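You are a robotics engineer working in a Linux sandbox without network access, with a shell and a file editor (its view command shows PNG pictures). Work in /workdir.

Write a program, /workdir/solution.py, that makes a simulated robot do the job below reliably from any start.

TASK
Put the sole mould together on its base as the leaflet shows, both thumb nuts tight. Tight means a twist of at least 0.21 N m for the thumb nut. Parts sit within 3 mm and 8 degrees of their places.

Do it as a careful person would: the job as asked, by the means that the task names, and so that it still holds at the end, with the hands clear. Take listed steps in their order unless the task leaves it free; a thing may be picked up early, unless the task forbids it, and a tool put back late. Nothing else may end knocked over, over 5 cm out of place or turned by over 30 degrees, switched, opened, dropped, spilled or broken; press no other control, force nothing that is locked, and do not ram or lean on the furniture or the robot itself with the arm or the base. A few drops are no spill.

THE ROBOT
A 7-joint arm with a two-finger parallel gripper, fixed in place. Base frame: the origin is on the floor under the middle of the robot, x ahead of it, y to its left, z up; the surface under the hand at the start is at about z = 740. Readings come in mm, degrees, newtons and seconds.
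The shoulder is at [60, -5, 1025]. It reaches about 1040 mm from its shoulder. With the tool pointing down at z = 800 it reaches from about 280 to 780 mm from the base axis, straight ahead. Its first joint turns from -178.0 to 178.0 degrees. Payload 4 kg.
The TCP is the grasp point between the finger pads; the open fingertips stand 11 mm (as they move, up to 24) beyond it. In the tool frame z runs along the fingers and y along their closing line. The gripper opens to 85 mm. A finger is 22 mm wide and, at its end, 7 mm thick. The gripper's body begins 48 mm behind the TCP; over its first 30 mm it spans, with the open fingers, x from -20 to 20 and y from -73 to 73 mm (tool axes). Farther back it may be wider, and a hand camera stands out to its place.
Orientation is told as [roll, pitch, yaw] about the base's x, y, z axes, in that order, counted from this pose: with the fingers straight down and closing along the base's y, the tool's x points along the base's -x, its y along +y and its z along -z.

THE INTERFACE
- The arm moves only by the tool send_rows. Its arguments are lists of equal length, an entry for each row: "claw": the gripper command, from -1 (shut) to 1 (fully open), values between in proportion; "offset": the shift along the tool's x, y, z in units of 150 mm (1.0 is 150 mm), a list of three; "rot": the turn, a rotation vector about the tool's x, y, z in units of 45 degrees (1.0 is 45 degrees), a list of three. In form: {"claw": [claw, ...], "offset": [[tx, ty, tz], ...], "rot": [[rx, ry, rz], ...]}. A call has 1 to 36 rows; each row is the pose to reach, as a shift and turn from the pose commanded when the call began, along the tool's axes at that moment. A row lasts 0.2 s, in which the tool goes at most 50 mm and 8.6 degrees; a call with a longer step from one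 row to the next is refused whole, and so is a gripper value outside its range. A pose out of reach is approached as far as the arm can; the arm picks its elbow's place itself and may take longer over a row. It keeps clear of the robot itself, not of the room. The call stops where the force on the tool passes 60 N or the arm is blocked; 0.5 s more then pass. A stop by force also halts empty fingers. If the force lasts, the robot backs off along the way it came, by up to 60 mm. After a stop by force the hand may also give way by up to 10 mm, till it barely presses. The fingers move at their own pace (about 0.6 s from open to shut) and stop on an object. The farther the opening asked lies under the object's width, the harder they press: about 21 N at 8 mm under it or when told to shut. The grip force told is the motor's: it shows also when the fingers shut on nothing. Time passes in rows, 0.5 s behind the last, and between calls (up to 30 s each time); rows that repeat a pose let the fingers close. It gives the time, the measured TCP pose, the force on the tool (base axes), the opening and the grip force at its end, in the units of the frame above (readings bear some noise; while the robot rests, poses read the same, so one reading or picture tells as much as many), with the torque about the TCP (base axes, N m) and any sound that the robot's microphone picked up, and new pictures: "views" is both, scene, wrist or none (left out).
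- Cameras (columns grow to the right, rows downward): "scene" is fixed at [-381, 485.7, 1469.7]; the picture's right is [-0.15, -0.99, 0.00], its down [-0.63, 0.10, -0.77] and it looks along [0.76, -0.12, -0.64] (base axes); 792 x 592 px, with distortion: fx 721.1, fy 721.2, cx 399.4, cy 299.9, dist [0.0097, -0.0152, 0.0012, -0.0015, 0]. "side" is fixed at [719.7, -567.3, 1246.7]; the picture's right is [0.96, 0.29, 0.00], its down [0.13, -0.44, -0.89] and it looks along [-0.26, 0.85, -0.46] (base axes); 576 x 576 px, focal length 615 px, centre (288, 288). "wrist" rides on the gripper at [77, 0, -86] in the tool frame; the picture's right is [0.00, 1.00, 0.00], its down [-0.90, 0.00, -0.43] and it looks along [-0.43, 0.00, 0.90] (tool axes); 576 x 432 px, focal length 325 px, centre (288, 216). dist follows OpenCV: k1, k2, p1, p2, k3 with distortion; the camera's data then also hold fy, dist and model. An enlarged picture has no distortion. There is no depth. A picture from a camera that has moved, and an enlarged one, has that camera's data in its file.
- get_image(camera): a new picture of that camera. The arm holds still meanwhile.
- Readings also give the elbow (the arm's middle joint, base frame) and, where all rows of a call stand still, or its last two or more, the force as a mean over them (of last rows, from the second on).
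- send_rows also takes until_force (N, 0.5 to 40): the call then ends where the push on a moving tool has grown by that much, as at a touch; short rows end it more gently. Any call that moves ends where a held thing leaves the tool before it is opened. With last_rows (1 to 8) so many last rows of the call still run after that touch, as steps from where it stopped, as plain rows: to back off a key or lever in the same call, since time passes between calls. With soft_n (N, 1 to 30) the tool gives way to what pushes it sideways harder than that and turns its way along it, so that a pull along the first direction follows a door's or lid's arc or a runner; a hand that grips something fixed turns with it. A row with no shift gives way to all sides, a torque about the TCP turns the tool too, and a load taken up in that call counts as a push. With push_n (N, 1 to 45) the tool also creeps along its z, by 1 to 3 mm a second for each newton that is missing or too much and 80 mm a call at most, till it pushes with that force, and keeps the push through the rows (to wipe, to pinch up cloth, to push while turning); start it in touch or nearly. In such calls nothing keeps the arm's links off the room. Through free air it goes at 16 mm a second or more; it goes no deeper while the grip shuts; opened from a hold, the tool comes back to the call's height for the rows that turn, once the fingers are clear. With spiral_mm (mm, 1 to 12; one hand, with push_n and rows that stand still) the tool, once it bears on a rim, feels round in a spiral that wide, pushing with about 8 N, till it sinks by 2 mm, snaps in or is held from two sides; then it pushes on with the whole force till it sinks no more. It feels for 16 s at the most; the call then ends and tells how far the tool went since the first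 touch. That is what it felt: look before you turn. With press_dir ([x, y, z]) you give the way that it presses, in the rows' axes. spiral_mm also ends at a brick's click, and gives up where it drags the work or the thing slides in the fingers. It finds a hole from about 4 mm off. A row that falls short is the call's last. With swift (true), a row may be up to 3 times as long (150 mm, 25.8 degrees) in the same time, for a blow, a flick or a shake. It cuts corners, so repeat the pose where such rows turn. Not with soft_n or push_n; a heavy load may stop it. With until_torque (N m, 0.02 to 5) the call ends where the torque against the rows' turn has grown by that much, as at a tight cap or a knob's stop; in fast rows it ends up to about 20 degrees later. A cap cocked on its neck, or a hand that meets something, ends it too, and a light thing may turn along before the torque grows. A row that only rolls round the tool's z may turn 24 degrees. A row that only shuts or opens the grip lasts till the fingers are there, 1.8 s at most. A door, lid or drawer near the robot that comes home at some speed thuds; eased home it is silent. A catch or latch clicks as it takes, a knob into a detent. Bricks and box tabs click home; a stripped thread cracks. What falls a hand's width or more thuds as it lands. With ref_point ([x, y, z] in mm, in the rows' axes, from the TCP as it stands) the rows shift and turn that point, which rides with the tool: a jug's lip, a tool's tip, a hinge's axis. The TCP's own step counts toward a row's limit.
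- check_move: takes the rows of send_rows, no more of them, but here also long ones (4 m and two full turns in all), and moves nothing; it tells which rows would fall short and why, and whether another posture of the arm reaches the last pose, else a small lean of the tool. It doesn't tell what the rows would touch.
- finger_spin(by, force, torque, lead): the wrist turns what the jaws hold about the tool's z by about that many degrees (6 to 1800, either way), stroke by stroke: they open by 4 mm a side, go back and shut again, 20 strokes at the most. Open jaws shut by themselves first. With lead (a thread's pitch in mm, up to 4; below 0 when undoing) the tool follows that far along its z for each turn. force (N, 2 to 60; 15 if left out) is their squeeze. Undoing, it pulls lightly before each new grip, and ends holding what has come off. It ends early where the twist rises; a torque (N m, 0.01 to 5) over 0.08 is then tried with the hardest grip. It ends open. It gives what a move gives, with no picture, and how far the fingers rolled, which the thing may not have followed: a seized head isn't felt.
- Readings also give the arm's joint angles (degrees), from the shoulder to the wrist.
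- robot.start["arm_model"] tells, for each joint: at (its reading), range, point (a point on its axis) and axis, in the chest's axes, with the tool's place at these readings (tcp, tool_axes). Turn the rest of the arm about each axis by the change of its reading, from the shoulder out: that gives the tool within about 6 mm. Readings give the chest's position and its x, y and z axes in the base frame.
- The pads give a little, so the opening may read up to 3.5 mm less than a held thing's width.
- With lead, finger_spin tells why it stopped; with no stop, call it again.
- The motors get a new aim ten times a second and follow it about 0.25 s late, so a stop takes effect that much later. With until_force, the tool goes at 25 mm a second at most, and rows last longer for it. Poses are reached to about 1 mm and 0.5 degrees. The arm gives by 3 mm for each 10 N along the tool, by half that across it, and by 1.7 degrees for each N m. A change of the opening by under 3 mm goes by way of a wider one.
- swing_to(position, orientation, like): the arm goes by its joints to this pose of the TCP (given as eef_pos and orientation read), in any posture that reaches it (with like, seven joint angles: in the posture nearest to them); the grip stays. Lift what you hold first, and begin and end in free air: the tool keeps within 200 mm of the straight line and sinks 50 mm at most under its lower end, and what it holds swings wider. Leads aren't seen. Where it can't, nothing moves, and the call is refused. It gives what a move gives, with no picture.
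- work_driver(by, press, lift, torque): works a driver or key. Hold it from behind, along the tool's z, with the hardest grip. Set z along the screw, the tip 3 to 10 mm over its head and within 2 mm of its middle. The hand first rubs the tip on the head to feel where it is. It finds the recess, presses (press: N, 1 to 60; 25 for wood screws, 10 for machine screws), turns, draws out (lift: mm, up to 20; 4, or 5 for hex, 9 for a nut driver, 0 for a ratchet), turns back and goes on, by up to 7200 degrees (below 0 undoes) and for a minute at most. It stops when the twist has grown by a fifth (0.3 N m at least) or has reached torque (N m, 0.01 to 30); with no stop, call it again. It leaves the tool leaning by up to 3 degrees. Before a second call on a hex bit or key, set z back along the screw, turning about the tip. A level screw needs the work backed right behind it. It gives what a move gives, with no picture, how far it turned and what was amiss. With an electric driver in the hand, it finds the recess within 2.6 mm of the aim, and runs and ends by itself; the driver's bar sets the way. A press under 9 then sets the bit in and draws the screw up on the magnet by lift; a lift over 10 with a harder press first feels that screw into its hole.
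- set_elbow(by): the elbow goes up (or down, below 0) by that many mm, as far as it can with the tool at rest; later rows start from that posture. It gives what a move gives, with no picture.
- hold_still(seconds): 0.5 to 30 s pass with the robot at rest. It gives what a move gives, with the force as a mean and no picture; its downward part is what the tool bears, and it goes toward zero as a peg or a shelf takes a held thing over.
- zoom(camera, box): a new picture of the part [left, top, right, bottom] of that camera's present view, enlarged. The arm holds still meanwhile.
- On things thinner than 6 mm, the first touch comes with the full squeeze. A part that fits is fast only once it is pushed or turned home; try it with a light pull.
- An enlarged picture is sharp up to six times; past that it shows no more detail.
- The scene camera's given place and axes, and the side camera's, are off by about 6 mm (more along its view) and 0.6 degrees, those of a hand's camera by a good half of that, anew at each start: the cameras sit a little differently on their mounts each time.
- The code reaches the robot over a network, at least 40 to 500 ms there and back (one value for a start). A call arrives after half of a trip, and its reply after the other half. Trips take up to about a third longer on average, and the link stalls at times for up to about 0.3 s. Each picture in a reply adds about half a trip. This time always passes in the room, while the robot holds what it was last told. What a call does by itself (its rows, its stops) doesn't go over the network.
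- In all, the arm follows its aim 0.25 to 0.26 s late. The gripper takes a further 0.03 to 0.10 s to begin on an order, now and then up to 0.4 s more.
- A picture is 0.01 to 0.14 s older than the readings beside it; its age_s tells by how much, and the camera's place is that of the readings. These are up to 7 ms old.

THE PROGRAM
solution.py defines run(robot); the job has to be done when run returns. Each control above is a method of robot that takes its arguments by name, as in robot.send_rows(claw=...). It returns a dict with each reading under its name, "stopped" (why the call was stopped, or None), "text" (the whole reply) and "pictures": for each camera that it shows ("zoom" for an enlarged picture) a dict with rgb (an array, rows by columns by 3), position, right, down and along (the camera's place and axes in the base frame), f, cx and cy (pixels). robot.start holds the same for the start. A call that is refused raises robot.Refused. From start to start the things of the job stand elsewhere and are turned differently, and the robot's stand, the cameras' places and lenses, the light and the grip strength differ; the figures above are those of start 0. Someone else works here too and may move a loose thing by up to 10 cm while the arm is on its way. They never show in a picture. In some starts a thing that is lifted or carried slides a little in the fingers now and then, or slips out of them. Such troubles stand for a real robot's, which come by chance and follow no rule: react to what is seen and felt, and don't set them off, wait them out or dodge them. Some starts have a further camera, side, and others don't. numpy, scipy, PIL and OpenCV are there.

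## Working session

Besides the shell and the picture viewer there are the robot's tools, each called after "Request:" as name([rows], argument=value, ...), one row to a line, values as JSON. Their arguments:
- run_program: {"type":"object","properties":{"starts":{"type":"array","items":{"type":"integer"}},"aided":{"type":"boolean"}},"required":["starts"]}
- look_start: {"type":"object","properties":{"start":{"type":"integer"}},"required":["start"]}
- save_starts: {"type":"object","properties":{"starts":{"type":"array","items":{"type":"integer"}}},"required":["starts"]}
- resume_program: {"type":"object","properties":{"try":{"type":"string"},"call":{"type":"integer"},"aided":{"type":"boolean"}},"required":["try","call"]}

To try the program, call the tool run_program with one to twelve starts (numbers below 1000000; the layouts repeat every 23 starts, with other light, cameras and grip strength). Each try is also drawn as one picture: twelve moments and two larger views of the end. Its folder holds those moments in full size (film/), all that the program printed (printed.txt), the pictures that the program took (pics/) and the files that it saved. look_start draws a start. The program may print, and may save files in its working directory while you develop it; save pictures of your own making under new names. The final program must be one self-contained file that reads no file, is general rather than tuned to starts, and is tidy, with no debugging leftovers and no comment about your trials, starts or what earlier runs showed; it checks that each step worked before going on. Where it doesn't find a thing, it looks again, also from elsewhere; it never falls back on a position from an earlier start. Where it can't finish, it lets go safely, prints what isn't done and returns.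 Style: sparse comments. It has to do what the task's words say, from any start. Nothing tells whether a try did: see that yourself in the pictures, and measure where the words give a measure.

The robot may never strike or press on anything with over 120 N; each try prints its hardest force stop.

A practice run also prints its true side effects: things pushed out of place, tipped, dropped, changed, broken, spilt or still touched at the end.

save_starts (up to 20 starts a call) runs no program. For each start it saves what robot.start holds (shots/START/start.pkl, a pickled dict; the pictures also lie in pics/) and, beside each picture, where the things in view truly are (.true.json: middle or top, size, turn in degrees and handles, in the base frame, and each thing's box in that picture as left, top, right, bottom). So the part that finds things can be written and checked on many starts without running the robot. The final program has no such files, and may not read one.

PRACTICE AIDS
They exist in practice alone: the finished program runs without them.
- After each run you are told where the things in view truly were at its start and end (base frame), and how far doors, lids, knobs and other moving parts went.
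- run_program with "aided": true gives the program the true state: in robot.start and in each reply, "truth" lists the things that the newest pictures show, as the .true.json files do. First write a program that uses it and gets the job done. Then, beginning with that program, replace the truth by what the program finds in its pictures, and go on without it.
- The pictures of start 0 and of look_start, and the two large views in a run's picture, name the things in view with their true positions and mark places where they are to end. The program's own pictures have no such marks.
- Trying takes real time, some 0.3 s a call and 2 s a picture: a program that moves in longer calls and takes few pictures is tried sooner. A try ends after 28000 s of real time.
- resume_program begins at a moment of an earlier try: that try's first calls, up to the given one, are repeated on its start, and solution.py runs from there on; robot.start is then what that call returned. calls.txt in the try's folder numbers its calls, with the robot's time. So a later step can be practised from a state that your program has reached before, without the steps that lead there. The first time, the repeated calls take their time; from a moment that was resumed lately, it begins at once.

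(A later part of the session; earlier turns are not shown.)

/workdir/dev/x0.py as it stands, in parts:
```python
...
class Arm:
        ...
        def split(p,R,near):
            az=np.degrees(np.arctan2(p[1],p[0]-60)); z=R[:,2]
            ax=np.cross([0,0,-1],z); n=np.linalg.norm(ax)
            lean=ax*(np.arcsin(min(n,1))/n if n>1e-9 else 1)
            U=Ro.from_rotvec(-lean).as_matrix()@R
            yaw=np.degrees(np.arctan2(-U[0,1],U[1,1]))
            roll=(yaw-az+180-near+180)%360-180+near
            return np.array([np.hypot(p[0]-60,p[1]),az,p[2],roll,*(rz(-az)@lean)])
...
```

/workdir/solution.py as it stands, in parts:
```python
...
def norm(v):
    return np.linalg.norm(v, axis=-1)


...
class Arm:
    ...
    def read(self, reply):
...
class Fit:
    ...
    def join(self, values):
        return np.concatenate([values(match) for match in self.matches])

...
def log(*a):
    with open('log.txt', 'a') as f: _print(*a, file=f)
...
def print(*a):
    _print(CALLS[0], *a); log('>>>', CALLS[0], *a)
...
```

Request:
run_program(starts=[100,101,102,103,104,105,106,107,108,109,110,111])

```text
start 100: the program ran to its end; ended at 1228 s after 667 calls; force stops 0; side effects: none; picture: runs/038_start100/film.png
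truly, at the start (base frame, mm): mould base middle [495.0, 427.0, 776.0], turned -22.0 degrees; heel insert middle [540.0, 168.0, 746.0], turned -64.0 degrees; waist insert middle [478.0, 204.0, 746.0], turned 130.0 degrees; ball insert middle [258.0, 457.0, 746.0], turned -128.0 degrees; toe insert middle [391.0, 282.0, 746.0], turned -113.0 degrees; heel core middle [283.0, 652.0, 744.0], turned -48.0 degrees; size plug middle [275.0, 704.0, 750.0], turned -12.0 degrees; guide pin middle [647.0, 260.0, 769.0], turned -42.0 degrees; guide pin middle [684.0, 227.0, 769.0], turned -42.0 degrees; guide pin middle [721.0, 193.0, 769.0], turned -42.0 degrees; guide pin middle [758.0, 159.0, 769.0], turned -42.0 degrees; side frame middle [334.0, 577.0, 752.0], turned -125.0 degrees; side frame middle [344.0, 792.0, 752.0], turned 95.0 degrees; mould lid middle [830.0, 294.0, 752.0], turned -66.0 degrees; sprue bush middle [698.0, -22.0, 753.0], turned -116.0 degrees; washer middle [632.0, 207.0, 769.0], turned -42.0 degrees
truly, at the end (base frame, mm): mould base middle [495.0, 427.0, 776.0], turned -22.0 degrees; heel insert middle [444.0, 446.0, 766.0], turned -23.0 degrees; waist insert middle [480.0, 429.0, 766.0], turned -22.0 degrees; ball insert middle [516.0, 418.0, 766.0], turned -22.0 degrees; toe insert middle [550.0, 407.0, 766.0], turned -22.0 degrees; heel core middle [445.0, 445.0, 776.0], turned 158.0 degrees; size plug middle [481.0, 430.0, 770.0], turned -138.0 degrees; guide pin middle [413.0, 422.0, 770.0], turned -19.0 degrees; guide pin middle [441.0, 488.0, 770.0], turned -6.0 degrees; guide pin middle [550.0, 366.0, 770.0], turned 11.0 degrees; guide pin middle [578.0, 432.0, 770.0], turned -95.0 degrees; side frame middle [487.0, 404.0, 772.0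], turned -22.0 degrees; side frame middle [506.0, 450.0, 772.0], turned -23.0 degrees; mould lid middle [496.0, 427.0, 796.0], turned -23.0 degrees; sprue bush middle [496.0, 427.0, 806.0], turned 42.0 degrees; washer middle [399.0, 466.0, 794.0], turned -119.0 degrees
41 Trying again: the fingers missed the waist insert.
667 The mould is together and both thumb nuts are tight.
667 end 2900

start 101: the program ran to its end; ended at 1482 s after 772 calls; force stops 0; side effects: none; picture: runs/038_start101/film.png
truly, at the start (base frame, mm): mould base middle [477.0, 393.0, 776.0], turned -133.0 degrees; heel insert middle [470.0, 150.0, 746.0], turned 165.0 degrees; waist insert middle [391.0, 47.0, 746.0], turned 113.0 degrees; ball insert middle [318.0, 438.0, 746.0], turned -154.0 degrees; toe insert middle [171.0, 356.0, 746.0], turned -149.0 degrees; heel core middle [344.0, 512.0, 744.0], turned 142.0 degrees; size plug middle [352.0, 111.0, 750.0], turned -95.0 degrees; guide pin middle [602.0, 113.0, 769.0], turned -53.0 degrees; guide pin middle [632.0, 73.0, 769.0], turned -53.0 degrees; guide pin middle [661.0, 33.0, 769.0], turned -53.0 degrees; guide pin middle [691.0, -7.0, 769.0], turned -53.0 degrees; side frame middle [134.0, 569.0, 752.0], turned 119.0 degrees; side frame middle [395.0, 680.0, 752.0], turned -149.0 degrees; mould lid middle [694.0, 244.0, 752.0], turned 158.0 degrees; sprue bush middle [546.0, -54.0, 753.0], turned 59.0 degrees; washer middle [577.0, 63.0, 769.0], turned -53.0 degrees
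truly, at the end (base frame, mm): mould base middle [477.0, 393.0, 776.0], turned -133.0 degrees; heel insert middle [513.0, 434.0, 766.0], turned -134.0 degrees; waist insert middle [485.0, 406.0, 766.0], turned -133.0 degrees; ball insert middle [462.0, 377.0, 766.0], turned -134.0 degrees; toe insert middle [439.0, 349.0, 766.0], turned -133.0 degrees; heel core middle [513.0, 433.0, 776.0], turned 47.0 degrees; size plug middle [486.0, 406.0, 770.0], turned -93.0 degrees; guide pin middle [502.0, 471.0, 770.0], turned 174.0 degrees; guide pin middle [554.0, 422.0, 770.0], turned -172.0 degrees; guide pin middle [400.0, 364.0, 770.0], turned -173.0 degrees; guide pin middle [453.0, 314.0, 770.0], turned -172.0 degrees; side frame middle [459.0, 410.0, 772.0], turned -133.0 degrees; side frame middle [495.0, 376.0, 772.0], turned -133.0 degrees; mould lid middle [477.0, 392.0, 796.0], turned -134.0 degrees; sprue bush middle [477.0, 393.0, 806.0], turned 106.0 degrees; washer middle [548.0, 468.0, 794.0], turned 82.0 degrees
158 Trying again: the part slipped out of the fingers.
772 The mould is together and both thumb nuts are tight.
772 end 3032

start 102: the program ran to its end; ended at 838 s after 399 calls; force stops 0; side effects: sm nut1 on the floor; picture: runs/038_start102/film.png
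truly, at the start (base frame, mm): mould base middle [495.0, 361.0, 776.0], turned -46.0 degrees; heel insert middle [387.0, 540.0, 746.0], turned -133.0 degrees; waist insert middle [511.0, 95.0, 746.0], turned 94.0 degrees; ball insert middle [421.0, 225.0, 746.0], turned -79.0 degrees; toe insert middle [473.0, 634.0, 746.0], turned -124.0 degrees; heel core middle [446.0, 143.0, 744.0], turned 142.0 degrees; size plug middle [408.0, 312.0, 750.0], turned 43.0 degrees; guide pin middle [665.0, 170.0, 769.0], turned -47.0 degrees; guide pin middle [699.0, 133.0, 769.0], turned -47.0 degrees; guide pin middle [732.0, 96.0, 769.0], turned -47.0 degrees; guide pin middle [766.0, 59.0, 769.0], turned -47.0 degrees; side frame middle [220.0, 573.0, 752.0], turned -25.0 degrees; side frame middle [146.0, 494.0, 752.0], turned 141.0 degrees; mould lid middle [783.0, 216.0, 752.0], turned -46.0 degrees; sprue bush middle [552.0, 161.0, 753.0], turned -101.0 degrees; washer middle [645.0, 117.0, 769.0], turned -47.0 degrees
truly, at the end (base frame, mm): mould base middle [495.0, 361.0, 776.0], turned -46.0 degrees; heel insert middle [456.0, 400.0, 766.0], turned -47.0 degrees; waist insert middle [483.0, 370.0, 766.0], turned -46.0 degrees; ball insert middle [510.0, 346.0, 766.0], turned -47.0 degrees; toe insert middle [537.0, 321.0, 766.0], turned -46.0 degrees; heel core middle [457.0, 399.0, 776.0], turned 133.0 degrees; size plug middle [484.0, 370.0, 770.0], turned 41.0 degrees; guide pin middle [418.0, 390.0, 770.0], turned -21.0 degrees; guide pin middle [471.0, 440.0, 770.0], turned -19.0 degrees; guide pin middle [520.0, 283.0, 770.0], turned -21.0 degrees; guide pin middle [573.0, 333.0, 770.0], turned -94.0 degrees; side frame middle [478.0, 345.0, 772.0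], turned -46.0 degrees; side frame middle [513.0, 378.0, 772.0], turned -47.0 degrees; mould lid middle [496.0, 362.0, 796.0], turned -46.0 degrees; sprue bush middle [495.0, 363.0, 806.0], turned 33.0 degrees; washer middle [423.0, 436.0, 794.0], turned -121.0 degrees
335 Trying again: the part slipped out of the fingers.
397 Giving up: the thumb nut was not found.
399 Not done: putting in the thumb nut, tightening the thumb nuts.
399 end 1519

start 103: the program ran to its end; ended at 1271 s after 680 calls; force stops 0; side effects: none; picture: runs/038_start103/film.png
truly, at the start (base frame, mm): mould base middle [508.0, 402.0, 776.0], turned -135.0 degrees; heel insert middle [306.0, 393.0, 746.0], turned -56.0 degrees; waist insert middle [529.0, 46.0, 746.0], turned 58.0 degrees; ball insert middle [321.0, 272.0, 746.0], turned 173.0 degrees; toe insert middle [603.0, 311.0, 746.0], turned 20.0 degrees; heel core middle [457.0, 598.0, 744.0], turned -72.0 degrees; size plug middle [417.0, 456.0, 750.0], turned -133.0 degrees; guide pin middle [521.0, 240.0, 769.0], turned -38.0 degrees; guide pin middle [560.0, 209.0, 769.0], turned -38.0 degrees; guide pin middle [600.0, 179.0, 769.0], turned -38.0 degrees; guide pin middle [639.0, 148.0, 769.0], turned -38.0 degrees; side frame middle [270.0, 567.0, 752.0], turned 141.0 degrees; side frame middle [344.0, 614.0, 752.0], turned -43.0 degrees; mould lid middle [771.0, 212.0, 752.0], turned -68.0 degrees; sprue bush middle [459.0, 143.0, 753.0], turned 170.0 degrees; washer middle [510.0, 185.0, 769.0], turned -38.0 degrees
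truly, at the end (base frame, mm): mould base middle [508.0, 402.0, 776.0], turned -135.0 degrees; heel insert middle [546.0, 442.0, 766.0], turned -135.0 degrees; waist insert middle [517.0, 415.0, 766.0], turned -135.0 degrees; ball insert middle [493.0, 386.0, 766.0], turned -135.0 degrees; toe insert middle [469.0, 360.0, 766.0], turned -135.0 degrees; heel core middle [545.0, 441.0, 776.0], turned -135.0 degrees; size plug middle [517.0, 414.0, 770.0], turned 30.0 degrees; guide pin middle [536.0, 480.0, 770.0], turned -172.0 degrees; guide pin middle [587.0, 429.0, 770.0], turned -26.0 degrees; guide pin middle [430.0, 376.0, 770.0], turned -174.0 degrees; guide pin middle [482.0, 324.0, 770.0], turned -177.0 degrees; side frame middle [491.0, 419.0, 772.0], turned -135.0 degrees; side frame middle [527.0, 385.0, 772.0], turned -135.0 degrees; mould lid middle [509.0, 403.0, 796.0], turned 45.0 degrees; sprue bush middle [510.0, 403.0, 806.0], turned 35.0 degrees; washer middle [582.0, 475.0, 794.0], turned -53.0 degrees
680 The mould is together and both thumb nuts are tight.
680 end 2966

start 104: the program ran to its end; ended at 1284 s after 679 calls; force stops 0; side effects: none; picture: runs/038_start104/film.png
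truly, at the start (base frame, mm): mould base middle [352.0, 497.0, 776.0], turned -46.0 degrees; heel insert middle [472.0, 177.0, 746.0], turned -93.0 degrees; waist insert middle [265.0, 319.0, 746.0], turned 122.0 degrees; ball insert middle [11.0, 757.0, 746.0], turned -42.0 degrees; toe insert middle [505.0, 506.0, 746.0], turned -47.0 degrees; heel core middle [399.0, 598.0, 744.0], turned -171.0 degrees; size plug middle [370.0, 336.0, 750.0], turned -71.0 degrees; guide pin middle [519.0, 381.0, 769.0], turned -65.0 degrees; guide pin middle [541.0, 336.0, 769.0], turned -65.0 degrees; guide pin middle [562.0, 291.0, 769.0], turned -65.0 degrees; guide pin middle [583.0, 246.0, 769.0], turned -65.0 degrees; side frame middle [96.0, 580.0, 752.0], turned -77.0 degrees; side frame middle [222.0, 791.0, 752.0], turned -65.0 degrees; mould lid middle [686.0, 360.0, 752.0], turned 136.0 degrees; sprue bush middle [648.0, 72.0, 753.0], turned 156.0 degrees; washer middle [485.0, 338.0, 769.0], turned -65.0 degrees
truly, at the end (base frame, mm): mould base middle [352.0, 497.0, 776.0], turned -46.0 degrees; heel insert middle [312.0, 535.0, 766.0], turned -46.0 degrees; waist insert middle [339.0, 506.0, 766.0], turned -46.0 degrees; ball insert middle [368.0, 482.0, 766.0], turned -46.0 degrees; toe insert middle [393.0, 457.0, 766.0], turned -46.0 degrees; heel core middle [313.0, 535.0, 776.0], turned -46.0 degrees; size plug middle [341.0, 507.0, 770.0], turned -61.0 degrees; guide pin middle [429.0, 469.0, 770.0], turned -52.0 degrees; guide pin middle [377.0, 419.0, 770.0], turned -51.0 degrees; guide pin middle [327.0, 576.0, 770.0], turned -6.0 degrees; guide pin middle [274.0, 526.0, 770.0], turned -21.0 degrees; side frame middle [335.0, 481.0, 772.0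], turned -46.0 degrees; side frame middle [370.0, 515.0, 772.0], turned -46.0 degrees; mould lid middle [352.0, 497.0, 796.0], turned 134.0 degrees; sprue bush middle [352.0, 497.0, 806.0], turned -70.0 degrees; washer middle [425.0, 423.0, 794.0], turned -139.0 degrees
161 Trying again: the part slipped out of the fingers.
679 The mould is together and both thumb nuts are tight.
679 end 2908

start 105: the program ran to its end; ended at 1212 s after 687 calls; force stops 0; side effects: none; picture: runs/038_start105/film.png
truly, at the start (base frame, mm): mould base middle [436.0, 511.0, 776.0], turned 96.0 degrees; heel insert middle [216.0, 583.0, 746.0], turned 169.0 degrees; waist insert middle [420.0, 257.0, 746.0], turned 41.0 degrees; ball insert middle [235.0, 354.0, 746.0], turned -10.0 degrees; toe insert middle [436.0, 173.0, 746.0], turned -82.0 degrees; heel core middle [147.0, 528.0, 744.0], turned -145.0 degrees; size plug middle [363.0, 669.0, 750.0], turned 142.0 degrees; guide pin middle [542.0, 315.0, 769.0], turned -38.0 degrees; guide pin middle [581.0, 284.0, 769.0], turned -38.0 degrees; guide pin middle [620.0, 253.0, 769.0], turned -38.0 degrees; guide pin middle [660.0, 222.0, 769.0], turned -38.0 degrees; side frame middle [45.0, 610.0, 752.0], turned 39.0 degrees; side frame middle [280.0, 738.0, 752.0], turned 177.0 degrees; mould lid middle [700.0, 344.0, 752.0], turned 130.0 degrees; sprue bush middle [255.0, 426.0, 753.0], turned -123.0 degrees; washer middle [530.0, 260.0, 769.0], turned -38.0 degrees
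truly, at the end (base frame, mm): mould base middle [436.0, 511.0, 776.0], turned 96.0 degrees; heel insert middle [443.0, 457.0, 766.0], turned 96.0 degrees; waist insert middle [441.0, 496.0, 766.0], turned 96.0 degrees; ball insert middle [434.0, 533.0, 766.0], turned 96.0 degrees; toe insert middle [428.0, 568.0, 766.0], turned 96.0 degrees; heel core middle [444.0, 458.0, 776.0], turned -84.0 degrees; size plug middle [439.0, 497.0, 770.0], turned 84.0 degrees; guide pin middle [479.0, 441.0, 770.0], turned 46.0 degrees; guide pin middle [407.0, 434.0, 770.0], turned 44.0 degrees; guide pin middle [464.0, 588.0, 770.0], turned 76.0 degrees; guide pin middle [392.0, 581.0, 770.0], turned 53.0 degrees; side frame middle [461.0, 513.0, 772.0], turned 96.0 degrees; side frame middle [412.0, 509.0, 772.0], turned 96.0 degrees; mould lid middle [436.0, 512.0, 796.0], turned 96.0 degrees; sprue bush middle [436.0, 512.0, 806.0], turned -88.0 degrees; washer middle [446.0, 408.0, 794.0], turned -62.0 degrees
39 Trying again: the fingers missed the waist insert.
687 The mould is together and both thumb nuts are tight.
687 end 3010

start 106: the program ran to its end; ended at 1267 s after 730 calls; force stops 0; side effects: none; picture: runs/038_start106/film.png
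truly, at the start (base frame, mm): mould base middle [466.0, 315.0, 776.0], turned -40.0 degrees; heel insert middle [237.0, 284.0, 746.0], turned 1.0 degrees; waist insert middle [425.0, 186.0, 746.0], turned -19.0 degrees; ball insert middle [238.0, 487.0, 746.0], turned 157.0 degrees; toe insert middle [360.0, 231.0, 746.0], turned -84.0 degrees; heel core middle [295.0, 618.0, 744.0], turned -68.0 degrees; size plug middle [378.0, 501.0, 750.0], turned -155.0 degrees; guide pin middle [487.0, 72.0, 769.0], turned -46.0 degrees; guide pin middle [522.0, 36.0, 769.0], turned -46.0 degrees; guide pin middle [557.0, 0.0, 769.0], turned -46.0 degrees; guide pin middle [592.0, -36.0, 769.0], turned -46.0 degrees; side frame middle [73.0, 597.0, 752.0], turned 45.0 degrees; side frame middle [541.0, 446.0, 752.0], turned 141.0 degrees; mould lid middle [725.0, 186.0, 752.0], turned -70.0 degrees; sprue bush middle [673.0, 12.0, 753.0], turned -64.0 degrees; washer middle [469.0, 19.0, 769.0], turned -46.0 degrees
truly, at the end (base frame, mm): mould base middle [466.0, 315.0, 776.0], turned -40.0 degrees; heel insert middle [423.0, 349.0, 766.0], turned -40.0 degrees; waist insert middle [453.0, 322.0, 766.0], turned -40.0 degrees; ball insert middle [483.0, 301.0, 766.0], turned -40.0 degrees; toe insert middle [512.0, 279.0, 766.0], turned -40.0 degrees; heel core middle [423.0, 349.0, 776.0], turned 139.0 degrees; size plug middle [453.0, 323.0, 770.0], turned -177.0 degrees; guide pin middle [386.0, 335.0, 770.0], turned -11.0 degrees; guide pin middle [433.0, 391.0, 770.0], turned -12.0 degrees; guide pin middle [499.0, 240.0, 770.0], turned -11.0 degrees; guide pin middle [546.0, 295.0, 770.0], turned -11.0 degrees; side frame middle [451.0, 297.0, 772.0], turned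 -40.0 degrees; side frame middle [483.0, 334.0, 772.0], turned -40.0 degrees; mould lid middle [466.0, 316.0, 796.0], turned 140.0 degrees; sprue bush middle [466.0, 316.0, 806.0], turned -44.0 degrees; washer middle [386.0, 383.0, 794.0], turned -129.0 degrees
198 Trying again: the size plug does not go in.
730 The mould is together and both thumb nuts are tight.
730 end 2978

start 107: the program ran to its end; ended at 1454 s after 679 calls; force stops 0; side effects: none; picture: runs/038_start107/film.png
truly, at the start (base frame, mm): mould base middle [509.0, 410.0, 776.0], turned -45.0 degrees; heel insert middle [305.0, 357.0, 746.0], turned 114.0 degrees; waist insert middle [469.0, 253.0, 746.0], turned -26.0 degrees; ball insert middle [386.0, 334.0, 746.0], turned -118.0 degrees; toe insert middle [680.0, 397.0, 746.0], turned 115.0 degrees; heel core middle [616.0, 482.0, 744.0], turned 34.0 degrees; size plug middle [400.0, 521.0, 750.0], turned 135.0 degrees; guide pin middle [588.0, 208.0, 769.0], turned -27.0 degrees; guide pin middle [632.0, 185.0, 769.0], turned -27.0 degrees; guide pin middle [677.0, 162.0, 769.0], turned -27.0 degrees; guide pin middle [722.0, 140.0, 769.0], turned -27.0 degrees; side frame middle [370.0, 581.0, 752.0], turned 35.0 degrees; side frame middle [282.0, 726.0, 752.0], turned -34.0 degrees; mould lid middle [796.0, 264.0, 752.0], turned -49.0 degrees; sprue bush middle [701.0, -41.0, 753.0], turned 106.0 degrees; washer middle [587.0, 152.0, 769.0], turned -27.0 degrees
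truly, at the end (base frame, mm): mould base middle [509.0, 410.0, 776.0], turned -45.0 degrees; heel insert middle [469.0, 447.0, 766.0], turned -45.0 degrees; waist insert middle [496.0, 418.0, 766.0], turned -45.0 degrees; ball insert middle [525.0, 394.0, 766.0], turned -45.0 degrees; toe insert middle [552.0, 370.0, 766.0], turned -45.0 degrees; heel core middle [470.0, 446.0, 776.0], turned -45.0 degrees; size plug middle [498.0, 419.0, 770.0], turned 120.0 degrees; guide pin middle [432.0, 437.0, 770.0], turned 0.0 degrees; guide pin middle [482.0, 488.0, 770.0], turned 3.0 degrees; guide pin middle [536.0, 332.0, 770.0], turned 3.0 degrees; guide pin middle [587.0, 383.0, 770.0], turned 21.0 degrees; side frame middle [492.0, 392.0, 772.0], turned -45.0 degrees; side frame middle [526.0, 427.0, 772.0], turned -45.0 degrees; mould lid middle [509.0, 411.0, 796.0], turned -45.0 degrees; sprue bush middle [509.0, 411.0, 806.0], turned -119.0 degrees; washer middle [436.0, 484.0, 794.0], turned -113.0 degrees
98 Trying again: the fingers missed the ball insert.
679 The mould is together and both thumb nuts are tight.
679 end 3209

start 108: the program ran to its end; ended at 1373 s after 693 calls; force stops 0; side effects: none; picture: runs/038_start108/film.png
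truly, at the start (base frame, mm): mould base middle [480.0, 339.0, 776.0], turned -72.0 degrees; heel insert middle [466.0, 107.0, 746.0], turned 131.0 degrees; waist insert middle [422.0, 156.0, 746.0], turned 115.0 degrees; ball insert middle [341.0, 568.0, 746.0], turned 159.0 degrees; toe insert middle [612.0, 452.0, 746.0], turned -105.0 degrees; heel core middle [400.0, 613.0, 744.0], turned -4.0 degrees; size plug middle [252.0, 550.0, 750.0], turned 134.0 degrees; guide pin middle [613.0, 154.0, 769.0], turned -40.0 degrees; guide pin middle [651.0, 122.0, 769.0], turned -40.0 degrees; guide pin middle [689.0, 89.0, 769.0], turned -40.0 degrees; guide pin middle [728.0, 57.0, 769.0], turned -40.0 degrees; side frame middle [242.0, 697.0, 752.0], turned -157.0 degrees; side frame middle [221.0, 480.0, 752.0], turned -31.0 degrees; mould lid middle [845.0, 144.0, 752.0], turned -23.0 degrees; sprue bush middle [548.0, 7.0, 753.0], turned -130.0 degrees; washer middle [600.0, 100.0, 769.0], turned -40.0 degrees
truly, at the end (base frame, mm): mould base middle [480.0, 339.0, 776.0], turned -72.0 degrees; heel insert middle [461.0, 390.0, 766.0], turned -72.0 degrees; waist insert middle [472.0, 352.0, 766.0], turned -72.0 degrees; ball insert middle [487.0, 318.0, 766.0], turned -72.0 degrees; toe insert middle [499.0, 285.0, 766.0], turned -72.0 degrees; heel core middle [462.0, 390.0, 776.0], turned -72.0 degrees; size plug middle [473.0, 352.0, 770.0], turned 106.0 degrees; guide pin middle [423.0, 398.0, 770.0], turned -7.0 degrees; guide pin middle [491.0, 420.0, 770.0], turned -6.0 degrees; guide pin middle [468.0, 257.0, 770.0], turned -6.0 degrees; guide pin middle [537.0, 280.0, 770.0], turned -6.0 degrees; side frame middle [457.0, 331.0, 772.0], turned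 -72.0 degrees; side frame middle [503.0, 347.0, 772.0], turned -72.0 degrees; mould lid middle [480.0, 339.0, 796.0], turned 108.0 degrees; sprue bush middle [480.0, 339.0, 806.0], turned -23.0 degrees; washer middle [448.0, 438.0, 794.0], turned -124.0 degrees
693 The mould is together and both thumb nuts are tight.
693 end 3156

start 109: the program ran to its end; ended at 1528 s after 720 calls; force stops 0; side effects: none; picture: runs/038_start109/film.png
truly, at the start (base frame, mm): mould base middle [439.0, 370.0, 776.0], turned 111.0 degrees; heel insert middle [453.0, 24.0, 746.0], turned 148.0 degrees; waist insert middle [335.0, 152.0, 746.0], turned -161.0 degrees; ball insert middle [128.0, 445.0, 746.0], turned -115.0 degrees; toe insert middle [206.0, 372.0, 746.0], turned -81.0 degrees; heel core middle [84.0, 401.0, 744.0], turned 30.0 degrees; size plug middle [436.0, 161.0, 750.0], turned -29.0 degrees; guide pin middle [640.0, 121.0, 769.0], turned -75.0 degrees; guide pin middle [653.0, 73.0, 769.0], turned -75.0 degrees; guide pin middle [666.0, 25.0, 769.0], turned -75.0 degrees; guide pin middle [680.0, -23.0, 769.0], turned -75.0 degrees; side frame middle [239.0, 559.0, 752.0], turned -54.0 degrees; side frame middle [350.0, 691.0, 752.0], turned 75.0 degrees; mould lid middle [806.0, 204.0, 752.0], turned 101.0 degrees; sprue bush middle [380.0, 214.0, 753.0], turned -178.0 degrees; washer middle [598.0, 84.0, 769.0], turned -75.0 degrees
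truly, at the end (base frame, mm): mould base middle [439.0, 369.0, 776.0], turned 111.0 degrees; heel insert middle [461.0, 319.0, 766.0], turned 111.0 degrees; waist insert middle [447.0, 357.0, 766.0], turned 110.0 degrees; ball insert middle [431.0, 390.0, 766.0], turned 111.0 degrees; toe insert middle [417.0, 423.0, 766.0], turned 111.0 degrees; heel core middle [460.0, 320.0, 776.0], turned 111.0 degrees; size plug middle [446.0, 357.0, 770.0], turned 66.0 degrees; guide pin middle [499.0, 313.0, 770.0], turned 36.0 degrees; guide pin middle [431.0, 287.0, 770.0], turned 36.0 degrees; guide pin middle [446.0, 452.0, 770.0], turned 68.0 degrees; guide pin middle [379.0, 426.0, 770.0], turned 51.0 degrees; side frame middle [462.0, 378.0, 772.0], turned 111.0 degrees; side frame middle [416.0, 361.0, 772.0], turned 111.0 degrees; mould lid middle [438.0, 370.0, 796.0], turned 111.0 degrees; sprue bush middle [438.0, 371.0, 806.0], turned -82.0 degrees; washer middle [475.0, 272.0, 794.0], turned -49.0 degrees
249 Trying again: the lid has slid in the fingers.
720 The mould is together and both thumb nuts are tight.
720 end 3546

start 110: the program ran to its end; ended at 1496 s after 713 calls; force stops 0; side effects: none; picture: runs/038_start110/film.png
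truly, at the start (base frame, mm): mould base middle [553.0, 428.0, 776.0], turned 111.0 degrees; heel insert middle [231.0, 357.0, 746.0], turned 81.0 degrees; waist insert middle [506.0, 106.0, 746.0], turned 58.0 degrees; ball insert middle [108.0, 458.0, 746.0], turned 19.0 degrees; toe insert middle [187.0, 541.0, 746.0], turned -121.0 degrees; heel core middle [164.0, 646.0, 744.0], turned 142.0 degrees; size plug middle [324.0, 454.0, 750.0], turned 59.0 degrees; guide pin middle [610.0, 216.0, 769.0], turned -43.0 degrees; guide pin middle [647.0, 182.0, 769.0], turned -43.0 degrees; guide pin middle [684.0, 148.0, 769.0], turned -43.0 degrees; guide pin middle [721.0, 114.0, 769.0], turned -43.0 degrees; side frame middle [265.0, 562.0, 752.0], turned -45.0 degrees; side frame middle [283.0, 684.0, 752.0], turned -35.0 degrees; mould lid middle [799.0, 233.0, 752.0], turned -32.0 degrees; sprue bush middle [712.0, -14.0, 753.0], turned -93.0 degrees; washer middle [595.0, 162.0, 769.0], turned -43.0 degrees
truly, at the end (base frame, mm): mould base middle [553.0, 428.0, 776.0], turned 111.0 degrees; heel insert middle [575.0, 378.0, 766.0], turned 111.0 degrees; waist insert middle [561.0, 415.0, 766.0], turned 112.0 degrees; ball insert middle [544.0, 449.0, 766.0], turned 111.0 degrees; toe insert middle [530.0, 481.0, 766.0], turned 111.0 degrees; heel core middle [574.0, 379.0, 776.0], turned 111.0 degrees; size plug middle [560.0, 416.0, 770.0], turned 126.0 degrees; guide pin middle [613.0, 372.0, 770.0], turned 68.0 degrees; guide pin middle [546.0, 347.0, 770.0], turned 69.0 degrees; guide pin middle [559.0, 510.0, 770.0], turned 66.0 degrees; guide pin middle [492.0, 485.0, 770.0], turned 68.0 degrees; side frame middle [576.0, 438.0, 772.0], turned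 111.0 degrees; side frame middle [530.0, 420.0, 772.0], turned 111.0 degrees; mould lid middle [552.0, 428.0, 796.0], turned 111.0 degrees; sprue bush middle [552.0, 428.0, 806.0], turned 18.0 degrees; washer middle [590.0, 331.0, 794.0], turned -46.0 degrees
89 Trying again: the fingers missed the ball insert.
713 The mould is together and both thumb nuts are tight.
713 end 3369

start 111: the program ran to its end; ended at 1336 s after 751 calls; force stops 0; side effects: none; picture: runs/038_start111/film.png
truly, at the start (base frame, mm): mould base middle [487.0, 541.0, 776.0], turned 48.0 degrees; heel insert middle [273.0, 513.0, 746.0], turned -80.0 degrees; waist insert middle [304.0, 374.0, 746.0], turned 50.0 degrees; ball insert middle [414.0, 731.0, 746.0], turned -124.0 degrees; toe insert middle [540.0, 373.0, 746.0], turned -50.0 degrees; heel core middle [400.0, 644.0, 744.0], turned -154.0 degrees; size plug middle [228.0, 593.0, 750.0], turned 168.0 degrees; guide pin middle [568.0, 289.0, 769.0], turned -47.0 degrees; guide pin middle [602.0, 253.0, 769.0], turned -47.0 degrees; guide pin middle [637.0, 216.0, 769.0], turned -47.0 degrees; guide pin middle [671.0, 180.0, 769.0], turned -47.0 degrees; side frame middle [285.0, 742.0, 752.0], turned -120.0 degrees; side frame middle [97.0, 770.0, 752.0], turned 24.0 degrees; mould lid middle [739.0, 331.0, 752.0], turned -53.0 degrees; sprue bush middle [390.0, 377.0, 753.0], turned -129.0 degrees; washer middle [549.0, 236.0, 769.0], turned -47.0 degrees
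truly, at the end (base frame, mm): mould base middle [487.0, 541.0, 776.0], turned 48.0 degrees; heel insert middle [452.0, 499.0, 766.0], turned 48.0 degrees; waist insert middle [479.0, 527.0, 766.0], turned 48.0 degrees; ball insert middle [502.0, 557.0, 766.0], turned 48.0 degrees; toe insert middle [524.0, 586.0, 766.0], turned 48.0 degrees; heel core middle [453.0, 499.0, 776.0], turned -132.0 degrees; size plug middle [478.0, 528.0, 770.0], turned 141.0 degrees; guide pin middle [465.0, 462.0, 770.0], turned -14.0 degrees; guide pin middle [411.0, 510.0, 770.0], turned -14.0 degrees; guide pin middle [563.0, 572.0, 770.0], turned 63.0 degrees; guide pin middle [509.0, 620.0, 770.0], turned 77.0 degrees; side frame middle [505.0, 525.0, 772.0], turned 48.0 degrees; side frame middle [469.0, 557.0, 772.0], turned 48.0 degrees; mould lid middle [486.0, 541.0, 796.0], turned 49.0 degrees; sprue bush middle [487.0, 541.0, 806.0], turned 40.0 degrees; washer middle [417.0, 463.0, 794.0], turned -109.0 degrees
482 Trying again: the part slipped out of the fingers.
751 The mould is together and both thumb nuts are tight.
751 end 3110
```

```bash
cd /workdir/runs/038_start102; ls | head -20; grep -n "" log.txt | sed -n '/== 16/,$p' | cut -c1-220 | head -60; sed -n 325,340p joints.txt | cut -c1-200; sed -n 325,340p calls.txt | cut -c1-260
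```

```text
calls.txt
film
film.png
fits.pkl
joints.txt
log.txt
pics
printed.txt
solution.py
state0.pkl
state1.pkl
state10.pkl
state11.pkl
state12.pkl
state13.pkl
state14.pkl
state15.pkl
state16.pkl
state2.pkl
state3.pkl
159:== 16 thumb nut 1084
160:329 plan    cost 0.39 w28 tilt 0 lean 0 open 44 
161:331 seen    v64 thumb nut [ 0.  -0.2 -0. ] [ 28.7 503.9 739.6]
162:334 grip    err [ 0.4 -0.6  0.9] [ 0.1  0.1 -0.2] F [-0.5 -0.2  1. ] w 27.7 34.4 t 648.8
163:    ! 335 send_rows stopped in row 8: the held thing left the tool; the commanded pose is now the measured one ['heard: thud, thud'] [77.2, 493.8, 853.0]
164:>>> 335 Trying again: the part slipped out of the fingers.
165:    ! 336 send_rows None ['heard: thud, thud, thud, thud'] [73.0, 493.7, 853.0]
166:343 found   v67 thumb nut
167:364 found   v77 thumb nut 0.34 [495.1 270.6 798.3] 114 0.16 [486.7 273.8 770.7] 116 0.00 [415.  377.7 760.6] 67 0.42 [427.  342.2 804. ] 63 0.35 [420.8 347.  801.3] 54 0.37 [494.4 275.  794.1] 110 0.30 [433.6 338.2 8
168:370 found   v80 thumb nut
169:376 found   v83 thumb nut
170:397 found   v93 thumb nut
171:>>> 397 Giving up: the thumb nut was not found.
172:>>> 399 Not done: putting in the thumb nut, tightening the thumb nuts.
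173:>>> 399 end 1519
325 send_rows [566.7, 286.0, 816.1] [43.0, 50.7, 26.9, 75.6, -24.6, 58.7, -88.5] 32.1 [0.0, -0.1, -0.1]
326 send_rows [565.6, 285.1, 886.5] [43.5, 45.7, 28.5, 71.6, -22.1, 67.4, -90.6] 32.1 [-0.2, -0.1, -0.3]
327 send_rows [565.6, 285.4, 886.6] [43.5, 45.7, 28.5, 71.6, -22.1, 67.4, -90.6] 32.1 [-0.5, 0.4, -0.2]
328 send_rows [565.6, 285.3, 886.6] [43.5, 45.7, 28.5, 71.6, -22.1, 67.4, -90.6] 84.7 [-0.5, -0.3, 0.6]
329 get_image None None None None
330 send_rows [27.4, 503.1, 848.3] [99.0, 38.2, 8.5, 90.9, -6.5, 51.4, -88.3] 84.7 [0.3, -0.1, -0.2]
331 get_image None None None None
332 send_rows [27.0, 502.8, 807.4] [98.5, 41.8, 7.8, 93.2, -7.1, 45.5, -87.5] 44.5 [0.3, -0.5, -0.7]
333 send_rows [28.1, 502.3, 768.1] [98.0, 45.8, 7.1, 94.5, -7.8, 40.2, -86.9] 44.5 [0.4, 0.3, 0.7]
334 send_rows [27.9, 502.8, 768.3] [98.0, 45.8, 7.1, 94.4, -7.8, 40.3, -86.9] 27.7 [-0.5, -0.2, 1.0]
335 send_rows [77.2, 493.8, 853.0] [94.3, 36.7, 9.9, 93.1, -7.2, 50.8, -88.0] 0.0 [2.6, -0.5, -0.5]
336 send_rows [73.0, 493.7, 853.0] [94.2, 36.7, 9.4, 93.1, -7.5, 50.9, -87.5] 0.0 [-0.9, 0.1, -0.1]
337 send_rows [87.3, 499.0, 909.0] [88.8, 32.8, 3.4, 87.8, -2.3, 59.3, -66.5] 0.0 [-0.3, 0.8, 0.3]
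338 send_rows [87.2, 499.0, 908.9] [88.8, 32.8, 3.3, 87.8, -2.2, 59.3, -66.2] 85.1 [0.3, 0.3, -1.2]
339 get_image None None None None
340 send_rows [71.7, 462.0, 906.0] [76.6, 21.6, -15.5, 112.1, 12.1, 31.5, -11.6] 85.1 [-0.2, 0.9, -1.0]
325 633.6 s send_rows
326 635.1 s send_rows
327 636.2 s send_rows
328 637.7 s send_rows
329 637.9 s get_image
330 642.1 s send_rows
331 642.3 s get_image
332 643.8 s send_rows
333 647.4 s send_rows
334 648.8 s send_rows
335 651.0 s send_rows
336 652.2 s send_rows
337 653.9 s send_rows
338 655.6 s send_rows
339 655.8 s get_image
340 658.9 s send_rows
```

```bash
cd /workdir/runs/038_start106; sed -n '/== 5 /,/== 6 /p' log.txt | cut -c1-200 | head -90
```

```text
== 5 size plug 430
129 plan    cost 0.39 w11.8 tilt 0 lean 0 open 27.8 
131 seen    v33 size plug [ 0.2 -0.5  0. ] [377.7 499.6 740.8]
134 grip    err [0.6 0.5 0.2] [ 0.  -0.2  0.2] F [-0.6 -0.4  0.3] w 11.7 23.4 t 264.6
136 held    v34 size plug q0.81 u0.80 s0.60 [ 0.9  0.2 -0.4  0.3  0.3  0. ] F [ 0.1 -1.3 -0.6] [ 1. -1. -1.] w 11.7
136 slid    v34 size plug q1.00 u0.95 s0.60 [ 0.9  1.4 -2.9 -1.5 -0.2  0. ]
136 slid    v34 size plug q1.00 u0.97 s0.60 [ 0.8  2.7 -4.7 -1.2 -0.3 -0. ]
136 track   v34 base q0.99 u0.99 s0.55 [-0.2 -0.4  0.   0.  -0.  -0. ]
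136 track   v34 waist insert q0.95 u0.96 s0.84 [ 0.2 -0.3 -0.  -0.  -0.  -0.2]
140 down    err [-0.1 -0.   7.6] [ 0.1 -0.1  0.1] F [-0.4  0.3  0.7] w 11.7 23.6 t 275.9 [0. 0.]
142 down    err [ 1.1 -0.3  7.8] [ 0.1 -0.1  0.1] F [0.2 0.9 1. ] w 11.7 24.6 t 278.4 [0. 0.]
144 down    err [ 1.2 -0.7  7.7] [ 0.1 -0.1  0.1] F [-0.3  0.   1.1] w 11.7 23.2 t 281.1 [0.8 0.1]
146 down    err [ 0.6 -0.3  7.7] [ 0.1 -0.1  0.1] F [0.  0.2 1.1] w 11.7 23.3 t 283.6 [0.4 0.7]
148 down    err [-0.3 -0.   7.8] [ 0.1 -0.1  0.1] F [-1.1  0.1  1. ] w 11.7 24.4 t 286.3 [-0.4  0.7]
150 down    err [-0.7 -0.8  7.8] [ 0.1 -0.1  0.1] F [-0.3  0.   1. ] w 11.7 24.2 t 289.1 [-0.8 -0.1]
152 down    err [-0.3 -2.   7.7] [ 0.1 -0.1  0.1] F [-0.2 -0.9  0. ] w 11.7 22.9 t 291.9 [-0.4 -0.7]
154 down    err [ 1.2 -1.7  7.9] [ 0.1 -0.1  0.1] F [-0.2  0.3  0.2] w 11.7 24.0 t 294.5 [ 0.4 -0.7]
156 held    v35 size plug q1.00 u0.92 s0.60 [ 0.1 -0.2  0.1 -0.5 -0.4  0. ] F [ 0.8 -0.3  0.2] [ 0. -1. -3.] w 11.7
156 track   v35 base q0.90 u0.93 s0.57 [ 0.2 -0.1  0.   0.  -0.  -0. ]
156 track   v35 waist insert q0.92 u0.94 s0.82 [-0.  -0.1 -0.  -0.  -0.   0.1]
160 down    err [1.  0.1 7.8] [0.1 0.  0.1] F [ 0.2 -0.7  0.4] w 11.7 24.1 t 303.2 [0. 0.]
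162 down    err [0.7 0.3 7.6] [0.1 0.  0.1] F [0.  0.1 1.1] w 11.7 24.1 t 305.9 [0. 0.]
164 down    err [0.8 0.2 7.4] [0.1 0.  0.1] F [-0.5 -0.6 -0.5] w 11.7 23.9 t 308.2 [0.8 0.1]
166 down    err [1.  1.2 7.7] [0.1 0.  0.1] F [0.  0.2 0.7] w 11.7 23.9 t 311.1 [0.4 0.7]
168 down    err [-0.   1.   7.7] [0.1 0.  0.1] F [-0.3  0.   0.6] w 11.7 23.6 t 313.4 [-0.4  0.7]
170 down    err [-0.3 -0.1  7.6] [0.1 0.  0.1] F [-1.6 -0.9  0.4] w 11.7 23.6 t 316.2 [-0.8 -0.1]
172 down    err [-0.4 -0.8  7.8] [0.1 0.  0.1] F [ 0.1 -0.9 -0.8] w 11.7 24.2 t 318.7 [-0.4 -0.7]
174 down    err [1.2 0.1 7.9] [0.1 0.  0.1] F [0.1 1.2 0. ] w 11.7 23.8 t 321.1 [ 0.4 -0.7]
176 down    err [2.2 0.8 7.8] [0.1 0.  0.1] F [-0.3 -0.5  0.7] w 11.7 24.3 t 323.9 [1.4 0.7]
178 down    err [1.3 1.9 7.7] [0.1 0.  0.1] F [0.1 0.2 1. ] w 11.7 24.0 t 326.4 [0.5 1.5]
180 down    err [0.1 1.  7.6] [ 0.1 -0.1  0.1] F [0.5 0.4 0. ] w 11.7 23.9 t 329.1 [-0.7  1.4]
182 down    err [-0.6  0.6  7.6] [0.1 0.  0.1] F [-0.1 -0.3  0.5] w 11.7 23.2 t 331.8 [-1.5  0.5]
184 down    err [-1.1 -0.7  7.5] [0.1 0.  0.1] F [0.3 0.1 0.3] w 11.7 23.6 t 334.3 [-1.4 -0.7]
186 down    err [-0.2 -1.6  7.7] [0.1 0.  0.1] F [ 0.6  0.4 -0.1] w 11.7 24.0 t 337.0 [-0.5 -1.5]
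188 down    err [ 0.9 -1.4  7.7] [0.1 0.  0.1] F [ 0.2 -0.3  0. ] w 11.7 24.1 t 339.4 [ 0.7 -1.4]
190 down    err [ 2.1 -1.4  7.8] [0.1 0.  0.1] F [-0.6  0.5  1.2] w 11.7 23.6 t 341.9 [ 1.5 -0.5]
192 down    err [ 3.5 -1.   7.5] [0.1 0.  0.1] F [-1.1 -0.5  0.8] w 11.7 23.3 t 344.4 [2.5 0.2]
194 down    err [3.  1.6 7.5] [0.1 0.  0.1] F [-1.1  0.1 -0.3] w 11.7 23.7 t 346.8 [2.1 1.4]
196 down    err [1.4 2.2 7.6] [0.1 0.  0.1] F [-1.4  1.1 -0.3] w 11.7 23.9 t 349.1 [1.1 2.2]
198 down    err [0.7 1.7 7.4] [0.1 0.  0.1] F [ 0.5 -0.3  0.2] w 11.7 23.3 t 351.6 [-0.2  2.5]
>>> 198 Trying again: the size plug does not go in.
199 setdown 0.0 6 [325.  459.  740.8] 530 -90
201 held    v36 size plug q1.00 u1.00 s0.60 [-0.2 -0.2 -0.2 -1.2  0.1  0. ] F [-0.1  0.  -0.5] [ 1. -2.  2.] w 11.7
203 laid    err [-0.8 -0.1 -4.4] [ 0.2 -0.1  0.2] F [-0.8  1.   0.3] w 11.7 23.4 t 360.7
206 plan    cost 0.39 w11.8 tilt 0 lean 0 open 27.8 
209 seen    v37 size plug [-0.2 -2.5  0. ] [327.  457.6 740.8]
212 grip    err [-0.1  0.   1.1] [-0.1  0.1  0. ] F [ 0.7 -0.3  0.6] w 11.7 23.3 t 373.4
214 held    v38 size plug q1.00 u0.86 s0.60 [-0.   0.2 -0.4 -0.1 -0.3 -0. ] F [0.4 0.7 0.2] [ 3.  1. -2.] w 11.7
214 track   v38 base q0.97 u0.98 s0.57 [ 0.1  0.2  0.   0.  -0.   0. ]
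214 track   v38 waist insert q0.98 u0.98 s0.80 [ 0.1  0.1 -0.  -0.  -0.  -0.1]
218 down    err [-0.3  0.1 -0.1] [ 0.3 -0.1 -0.2] F [-0.9  0.4  0. ] w 11.7 23.9 t 385.6 [0. 0.]
224 track   v39 base q0.97 u0.98 s0.71 [-0. -0.  0.  0. -0.  0.]
224 placed  v39 size plug q0.89 u0.73 s1.00 [-0.2 -0.2 -0.1 -0.3 -0.4 -0. ]
== 6 guide pin 641
```

View /workdir/runs/038_start102/film.png

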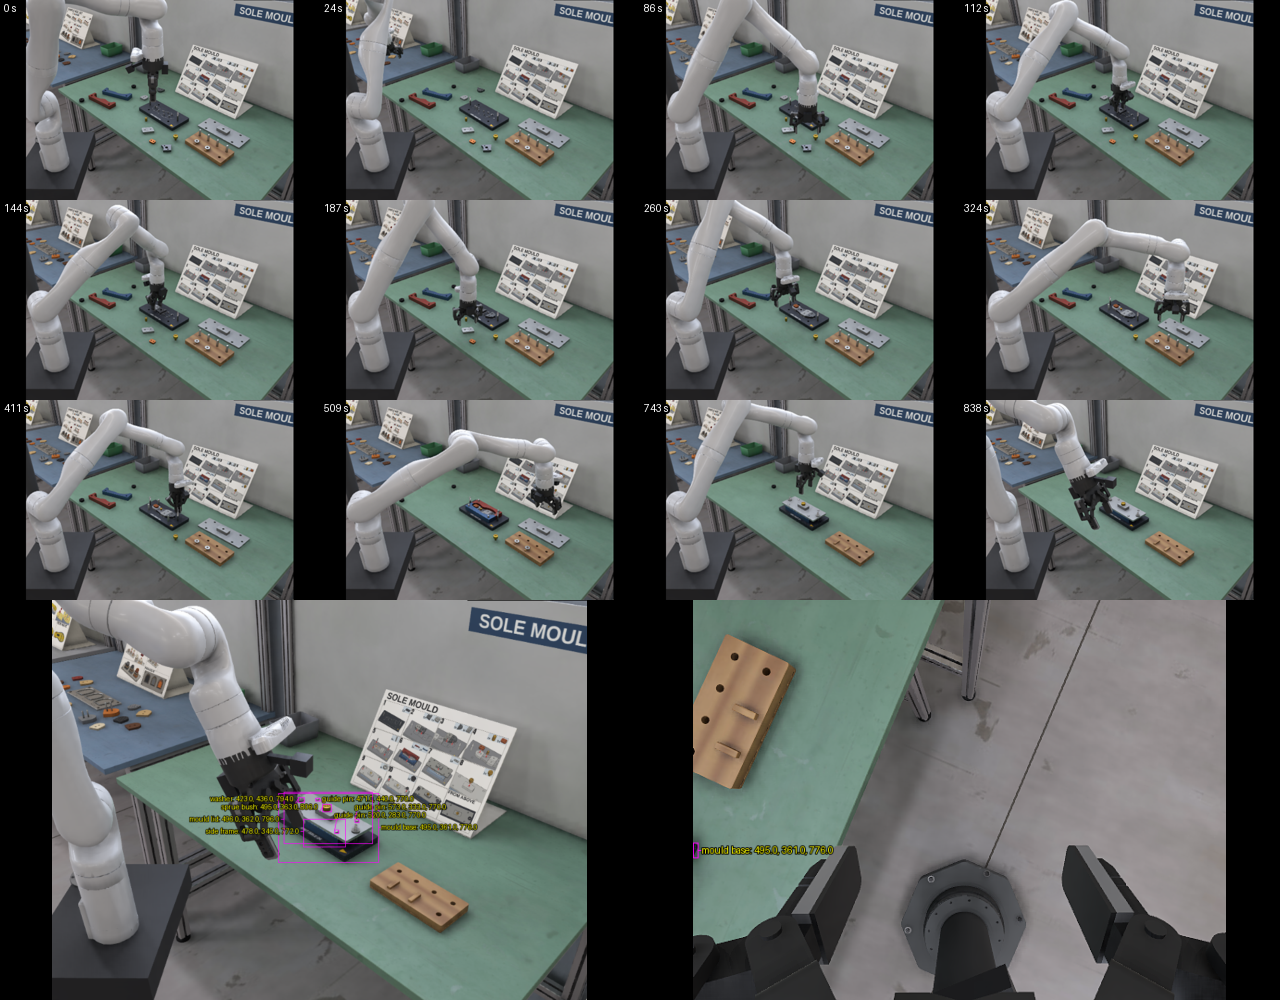

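```bash
cd /workdir/runs; python3 - <<'E'
import glob,re,os
import numpy as np
rows=[]
for d in sorted(glob.glob('0*_start*')):
    if not os.path.exists(d+'/log.txt'): continue
    src=open(d+'/solution.py').read()
    inj='SEED' in src and 'COUNT' in src
    L=open(d+'/log.txt').read().splitlines()
    step=''
    for i,l in enumerate(L):
        if l.startswith('=='): step=' '.join(l.split()[2:-1])
        if 'left the tool' in l and not inj:
            pos=eval(re.findall(r'\[[-\d., ]+\]$',l)[0])
            snd=re.findall(r"heard: ([a-z, ]+)",l+L[min(i+2,len(L)-1)])
            g=[x for x in L[:i] if ' grip ' in x][-1]
            found=None
            for m in L[i+1:]:
                if m.startswith('=='): break
                if ' inspect ' in m:
                    a=re.findall(r'\[([-\d. ]+)\]',m)
                    mer=[float(x) for x in re.findall(r' (\d\.\d\d)',m.split('[')[0])]
                    if mer and max(mer)>0.6:
                        found=(np.array(a[0].split(),float), a[1] if len(a)>1 else ''); break
            dist=None if found is None else round(float(np.linalg.norm(found[0][:2]-pos[:2])))
            print(d,step,pos,snd,'dist',dist,found and (found[0][2],found[1]), 'GAVEUP' if any('Giving up' in m for m in L[i:]) else '')
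E
```

```text
Traceback (most recent call last):
  File "<stdin>", line 13, in <module>
IndexError: list index out of range
```

```bash
cd /workdir/runs; cat > ../tmp/slips.py <<'E'
import glob,re,os
import numpy as np
for d in sorted(glob.glob('0*_start*')):
    if not os.path.exists(d+'/log.txt'): continue
    src=open(d+'/solution.py').read()
    inj='SEED' in src and 'COUNT' in src
    L=open(d+'/log.txt').read().splitlines()
    step=''
    for i,l in enumerate(L):
        if l.startswith('=='): step=' '.join(l.split()[2:-1])
        if 'left the tool' in l and not inj:
            p=re.findall(r'\[[-\d., ]+\]$',l)
            if not p: continue
            pos=eval(p[0])
            snd=re.findall(r"heard: ([a-z, ]+)",l+L[min(i+2,len(L)-1)])
            found=None
            for m in L[i+1:]:
                if m.startswith('=='): break
                if ' inspect ' in m:
                    a=re.findall(r'\[([-\d. ]+)\]',m)
                    mer=[float(x) for x in re.findall(r' (\d\.\d\d)',m.split('[')[0])]
                    if mer and max(mer)>0.6 and a:
                        found=(np.array(a[0].split(),float), a[1] if len(a)>1 else ''); break
            dist=None if found is None else round(float(np.linalg.norm(found[0][:2]-pos[:2])))
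            print(d,step,pos,[s.count('thud') for s in snd],'dist',dist,found and (float(found[0][2]),found[1]), 'GAVEUP' if any('Giving up' in m for m in L[i:]) else '')
E
python3 ../tmp/slips.py
```

```text
018_start1 red side frame [309.9, 758.9, 786.1] [] dist None None 
018_start19 red side frame [290.3, 638.9, 865.7] [] dist None None 
018_start2 waist insert [428.3, 512.5, 850.7] [] dist None None 
021_start0 blue side frame [265.7, 484.9, 862.8] [] dist None None 
021_start0 blue side frame [269.4, 483.5, 863.2] [] dist None None 
021_start10 waist insert [506.4, 127.9, 848.8] [] dist None None 
021_start10 ball insert [483.5, 307.1, 850.7] [] dist None None 
021_start10 sprue bush [625.0, 178.1, 868.6] [] dist None None 
021_start11 waist insert [525.5, 99.1, 850.7] [] dist None None 
022_start14  [231.3, 409.9, 852.1] [] dist None None 
022_start18  [645.2, 184.3, 880.7] [] dist None None 
022_start18  [333.6, 421.4, 853.4] [] dist None None 
027_start0 ball insert [479.1, 411.2, 849.2] [] dist 50 (746.2, ' -1.8  -0.8 100. ') GAVEUP
027_start0 blue side frame [460.8, 272.5, 839.8] [] dist 25 (792.7, '58.6 65.2 48.1') GAVEUP
027_start10 washer [487.2, 265.6, 850.9] [] dist 6 (741.8, '-2.8 -1.8 99.9') GAVEUP
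027_start12 ball insert [100.0, 687.9, 848.8] [] dist 102 (745.0, '  0.1  -0.3 100. ') 
028_start26 toe insert [362.1, 572.8, 804.0] [] dist 21 (765.7, ' -0.7  -0.4 100. ') 
028_start27 blue side frame [420.0, -289.7, 862.8] [] dist 61 (751.7, ' -0.7   0.2 100. ') 
028_start37 blue side frame [204.8, 501.0, 864.8] [] dist 112 (751.7, '  0.3  -0.2 100. ') 
028_start37 washer [406.7, 287.6, 850.5] [] dist 94 (742.2, '  1.1  -1.2 100. ') 
028_start41 washer [637.8, 122.7, 834.3] [] dist 14 (767.5, ' 31.6 -28.3  90.6') 
029_start30 guide pin [611.6, 426.9, 881.8] [] dist None None 
029_start48 heel insert [431.7, 97.8, 851.1] [] dist 42 (745.9, '  0.1   0.3 100. ') 
029_start48 sprue bush [626.6, 158.0, 864.5] [] dist 49 (751.2, '99.9  4.4 -0. ') 
029_start48 sprue bush [615.7, 69.5, 854.0] [] dist 90 (750.2, '19.9 84.4 49.9') 
029_start70 waist insert [500.5, 290.1, 852.6] [1] dist 115 (746.3, ' -1.2  -0.2 100. ') GAVEUP
029_start70 heel core [209.1, 500.5, 852.9] [] dist 26 (744.4, '   0.7   -0.2 -100. ') GAVEUP
029_start70 heel core [261.8, 495.3, 855.5] [1, 2] dist None None GAVEUP
033_start12 blue side frame [178.4, 523.0, 862.9] [] dist 93 (751.5, '  0.1   0.  100. ') 
033_start12 washer [450.1, 359.9, 852.0] [] dist 82 (762.3, '  0.3   1.  100. ') 
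033_start26 guide pin [464.4, 453.2, 879.6] [] dist 79 (747.1, ' 71.3 -70.1  -0. ') 
033_start26 guide pin [437.5, 423.3, 878.5] [] dist 79 (746.1, '-51.4  85.8   0. ') 
033_start26 red side frame [250.2, 589.5, 862.7] [] dist 95 (751.7, '  0.2  -0.3 100. ') 
033_start28 size plug [463.3, 185.1, 862.6] [] dist 105 (746.5, '-20.3  95.5  21.7') 
033_start30 toe insert [424.2, 418.4, 849.9] [] dist None None GAVEUP
033_start37 heel insert [267.3, 293.3, 850.4] [] dist 26 (746.0, '  0.2  -0.1 100. ') 
033_start48 guide pin [449.9, 306.8, 881.4] [] dist 144 (746.7, ' 4.7 99.9 -0. ') 
033_start70 guide pin [494.4, 463.9, 881.4] [] dist 81 (746.1, '-26.3  96.5   0. ') GAVEUP
037_start7 insert [1, 0.3] [396.5, 372.3, 864.7] [1] dist None None 
038_start101 size plug [409.4, 240.3, 862.0] [1] dist 96 (746.4, '-75.3  65.8  -0. ') 
038_start102 thumb nut [77.2, 493.8, 853.0] [2, 4] dist None None GAVEUP
038_start104 guide pin [521.4, 339.4, 880.4] [] dist None None 
038_start111 thumb nut [139.4, 615.2, 854.8] [] dist 38 (747.3, ' -0.6  -0.2 100. ') 
```

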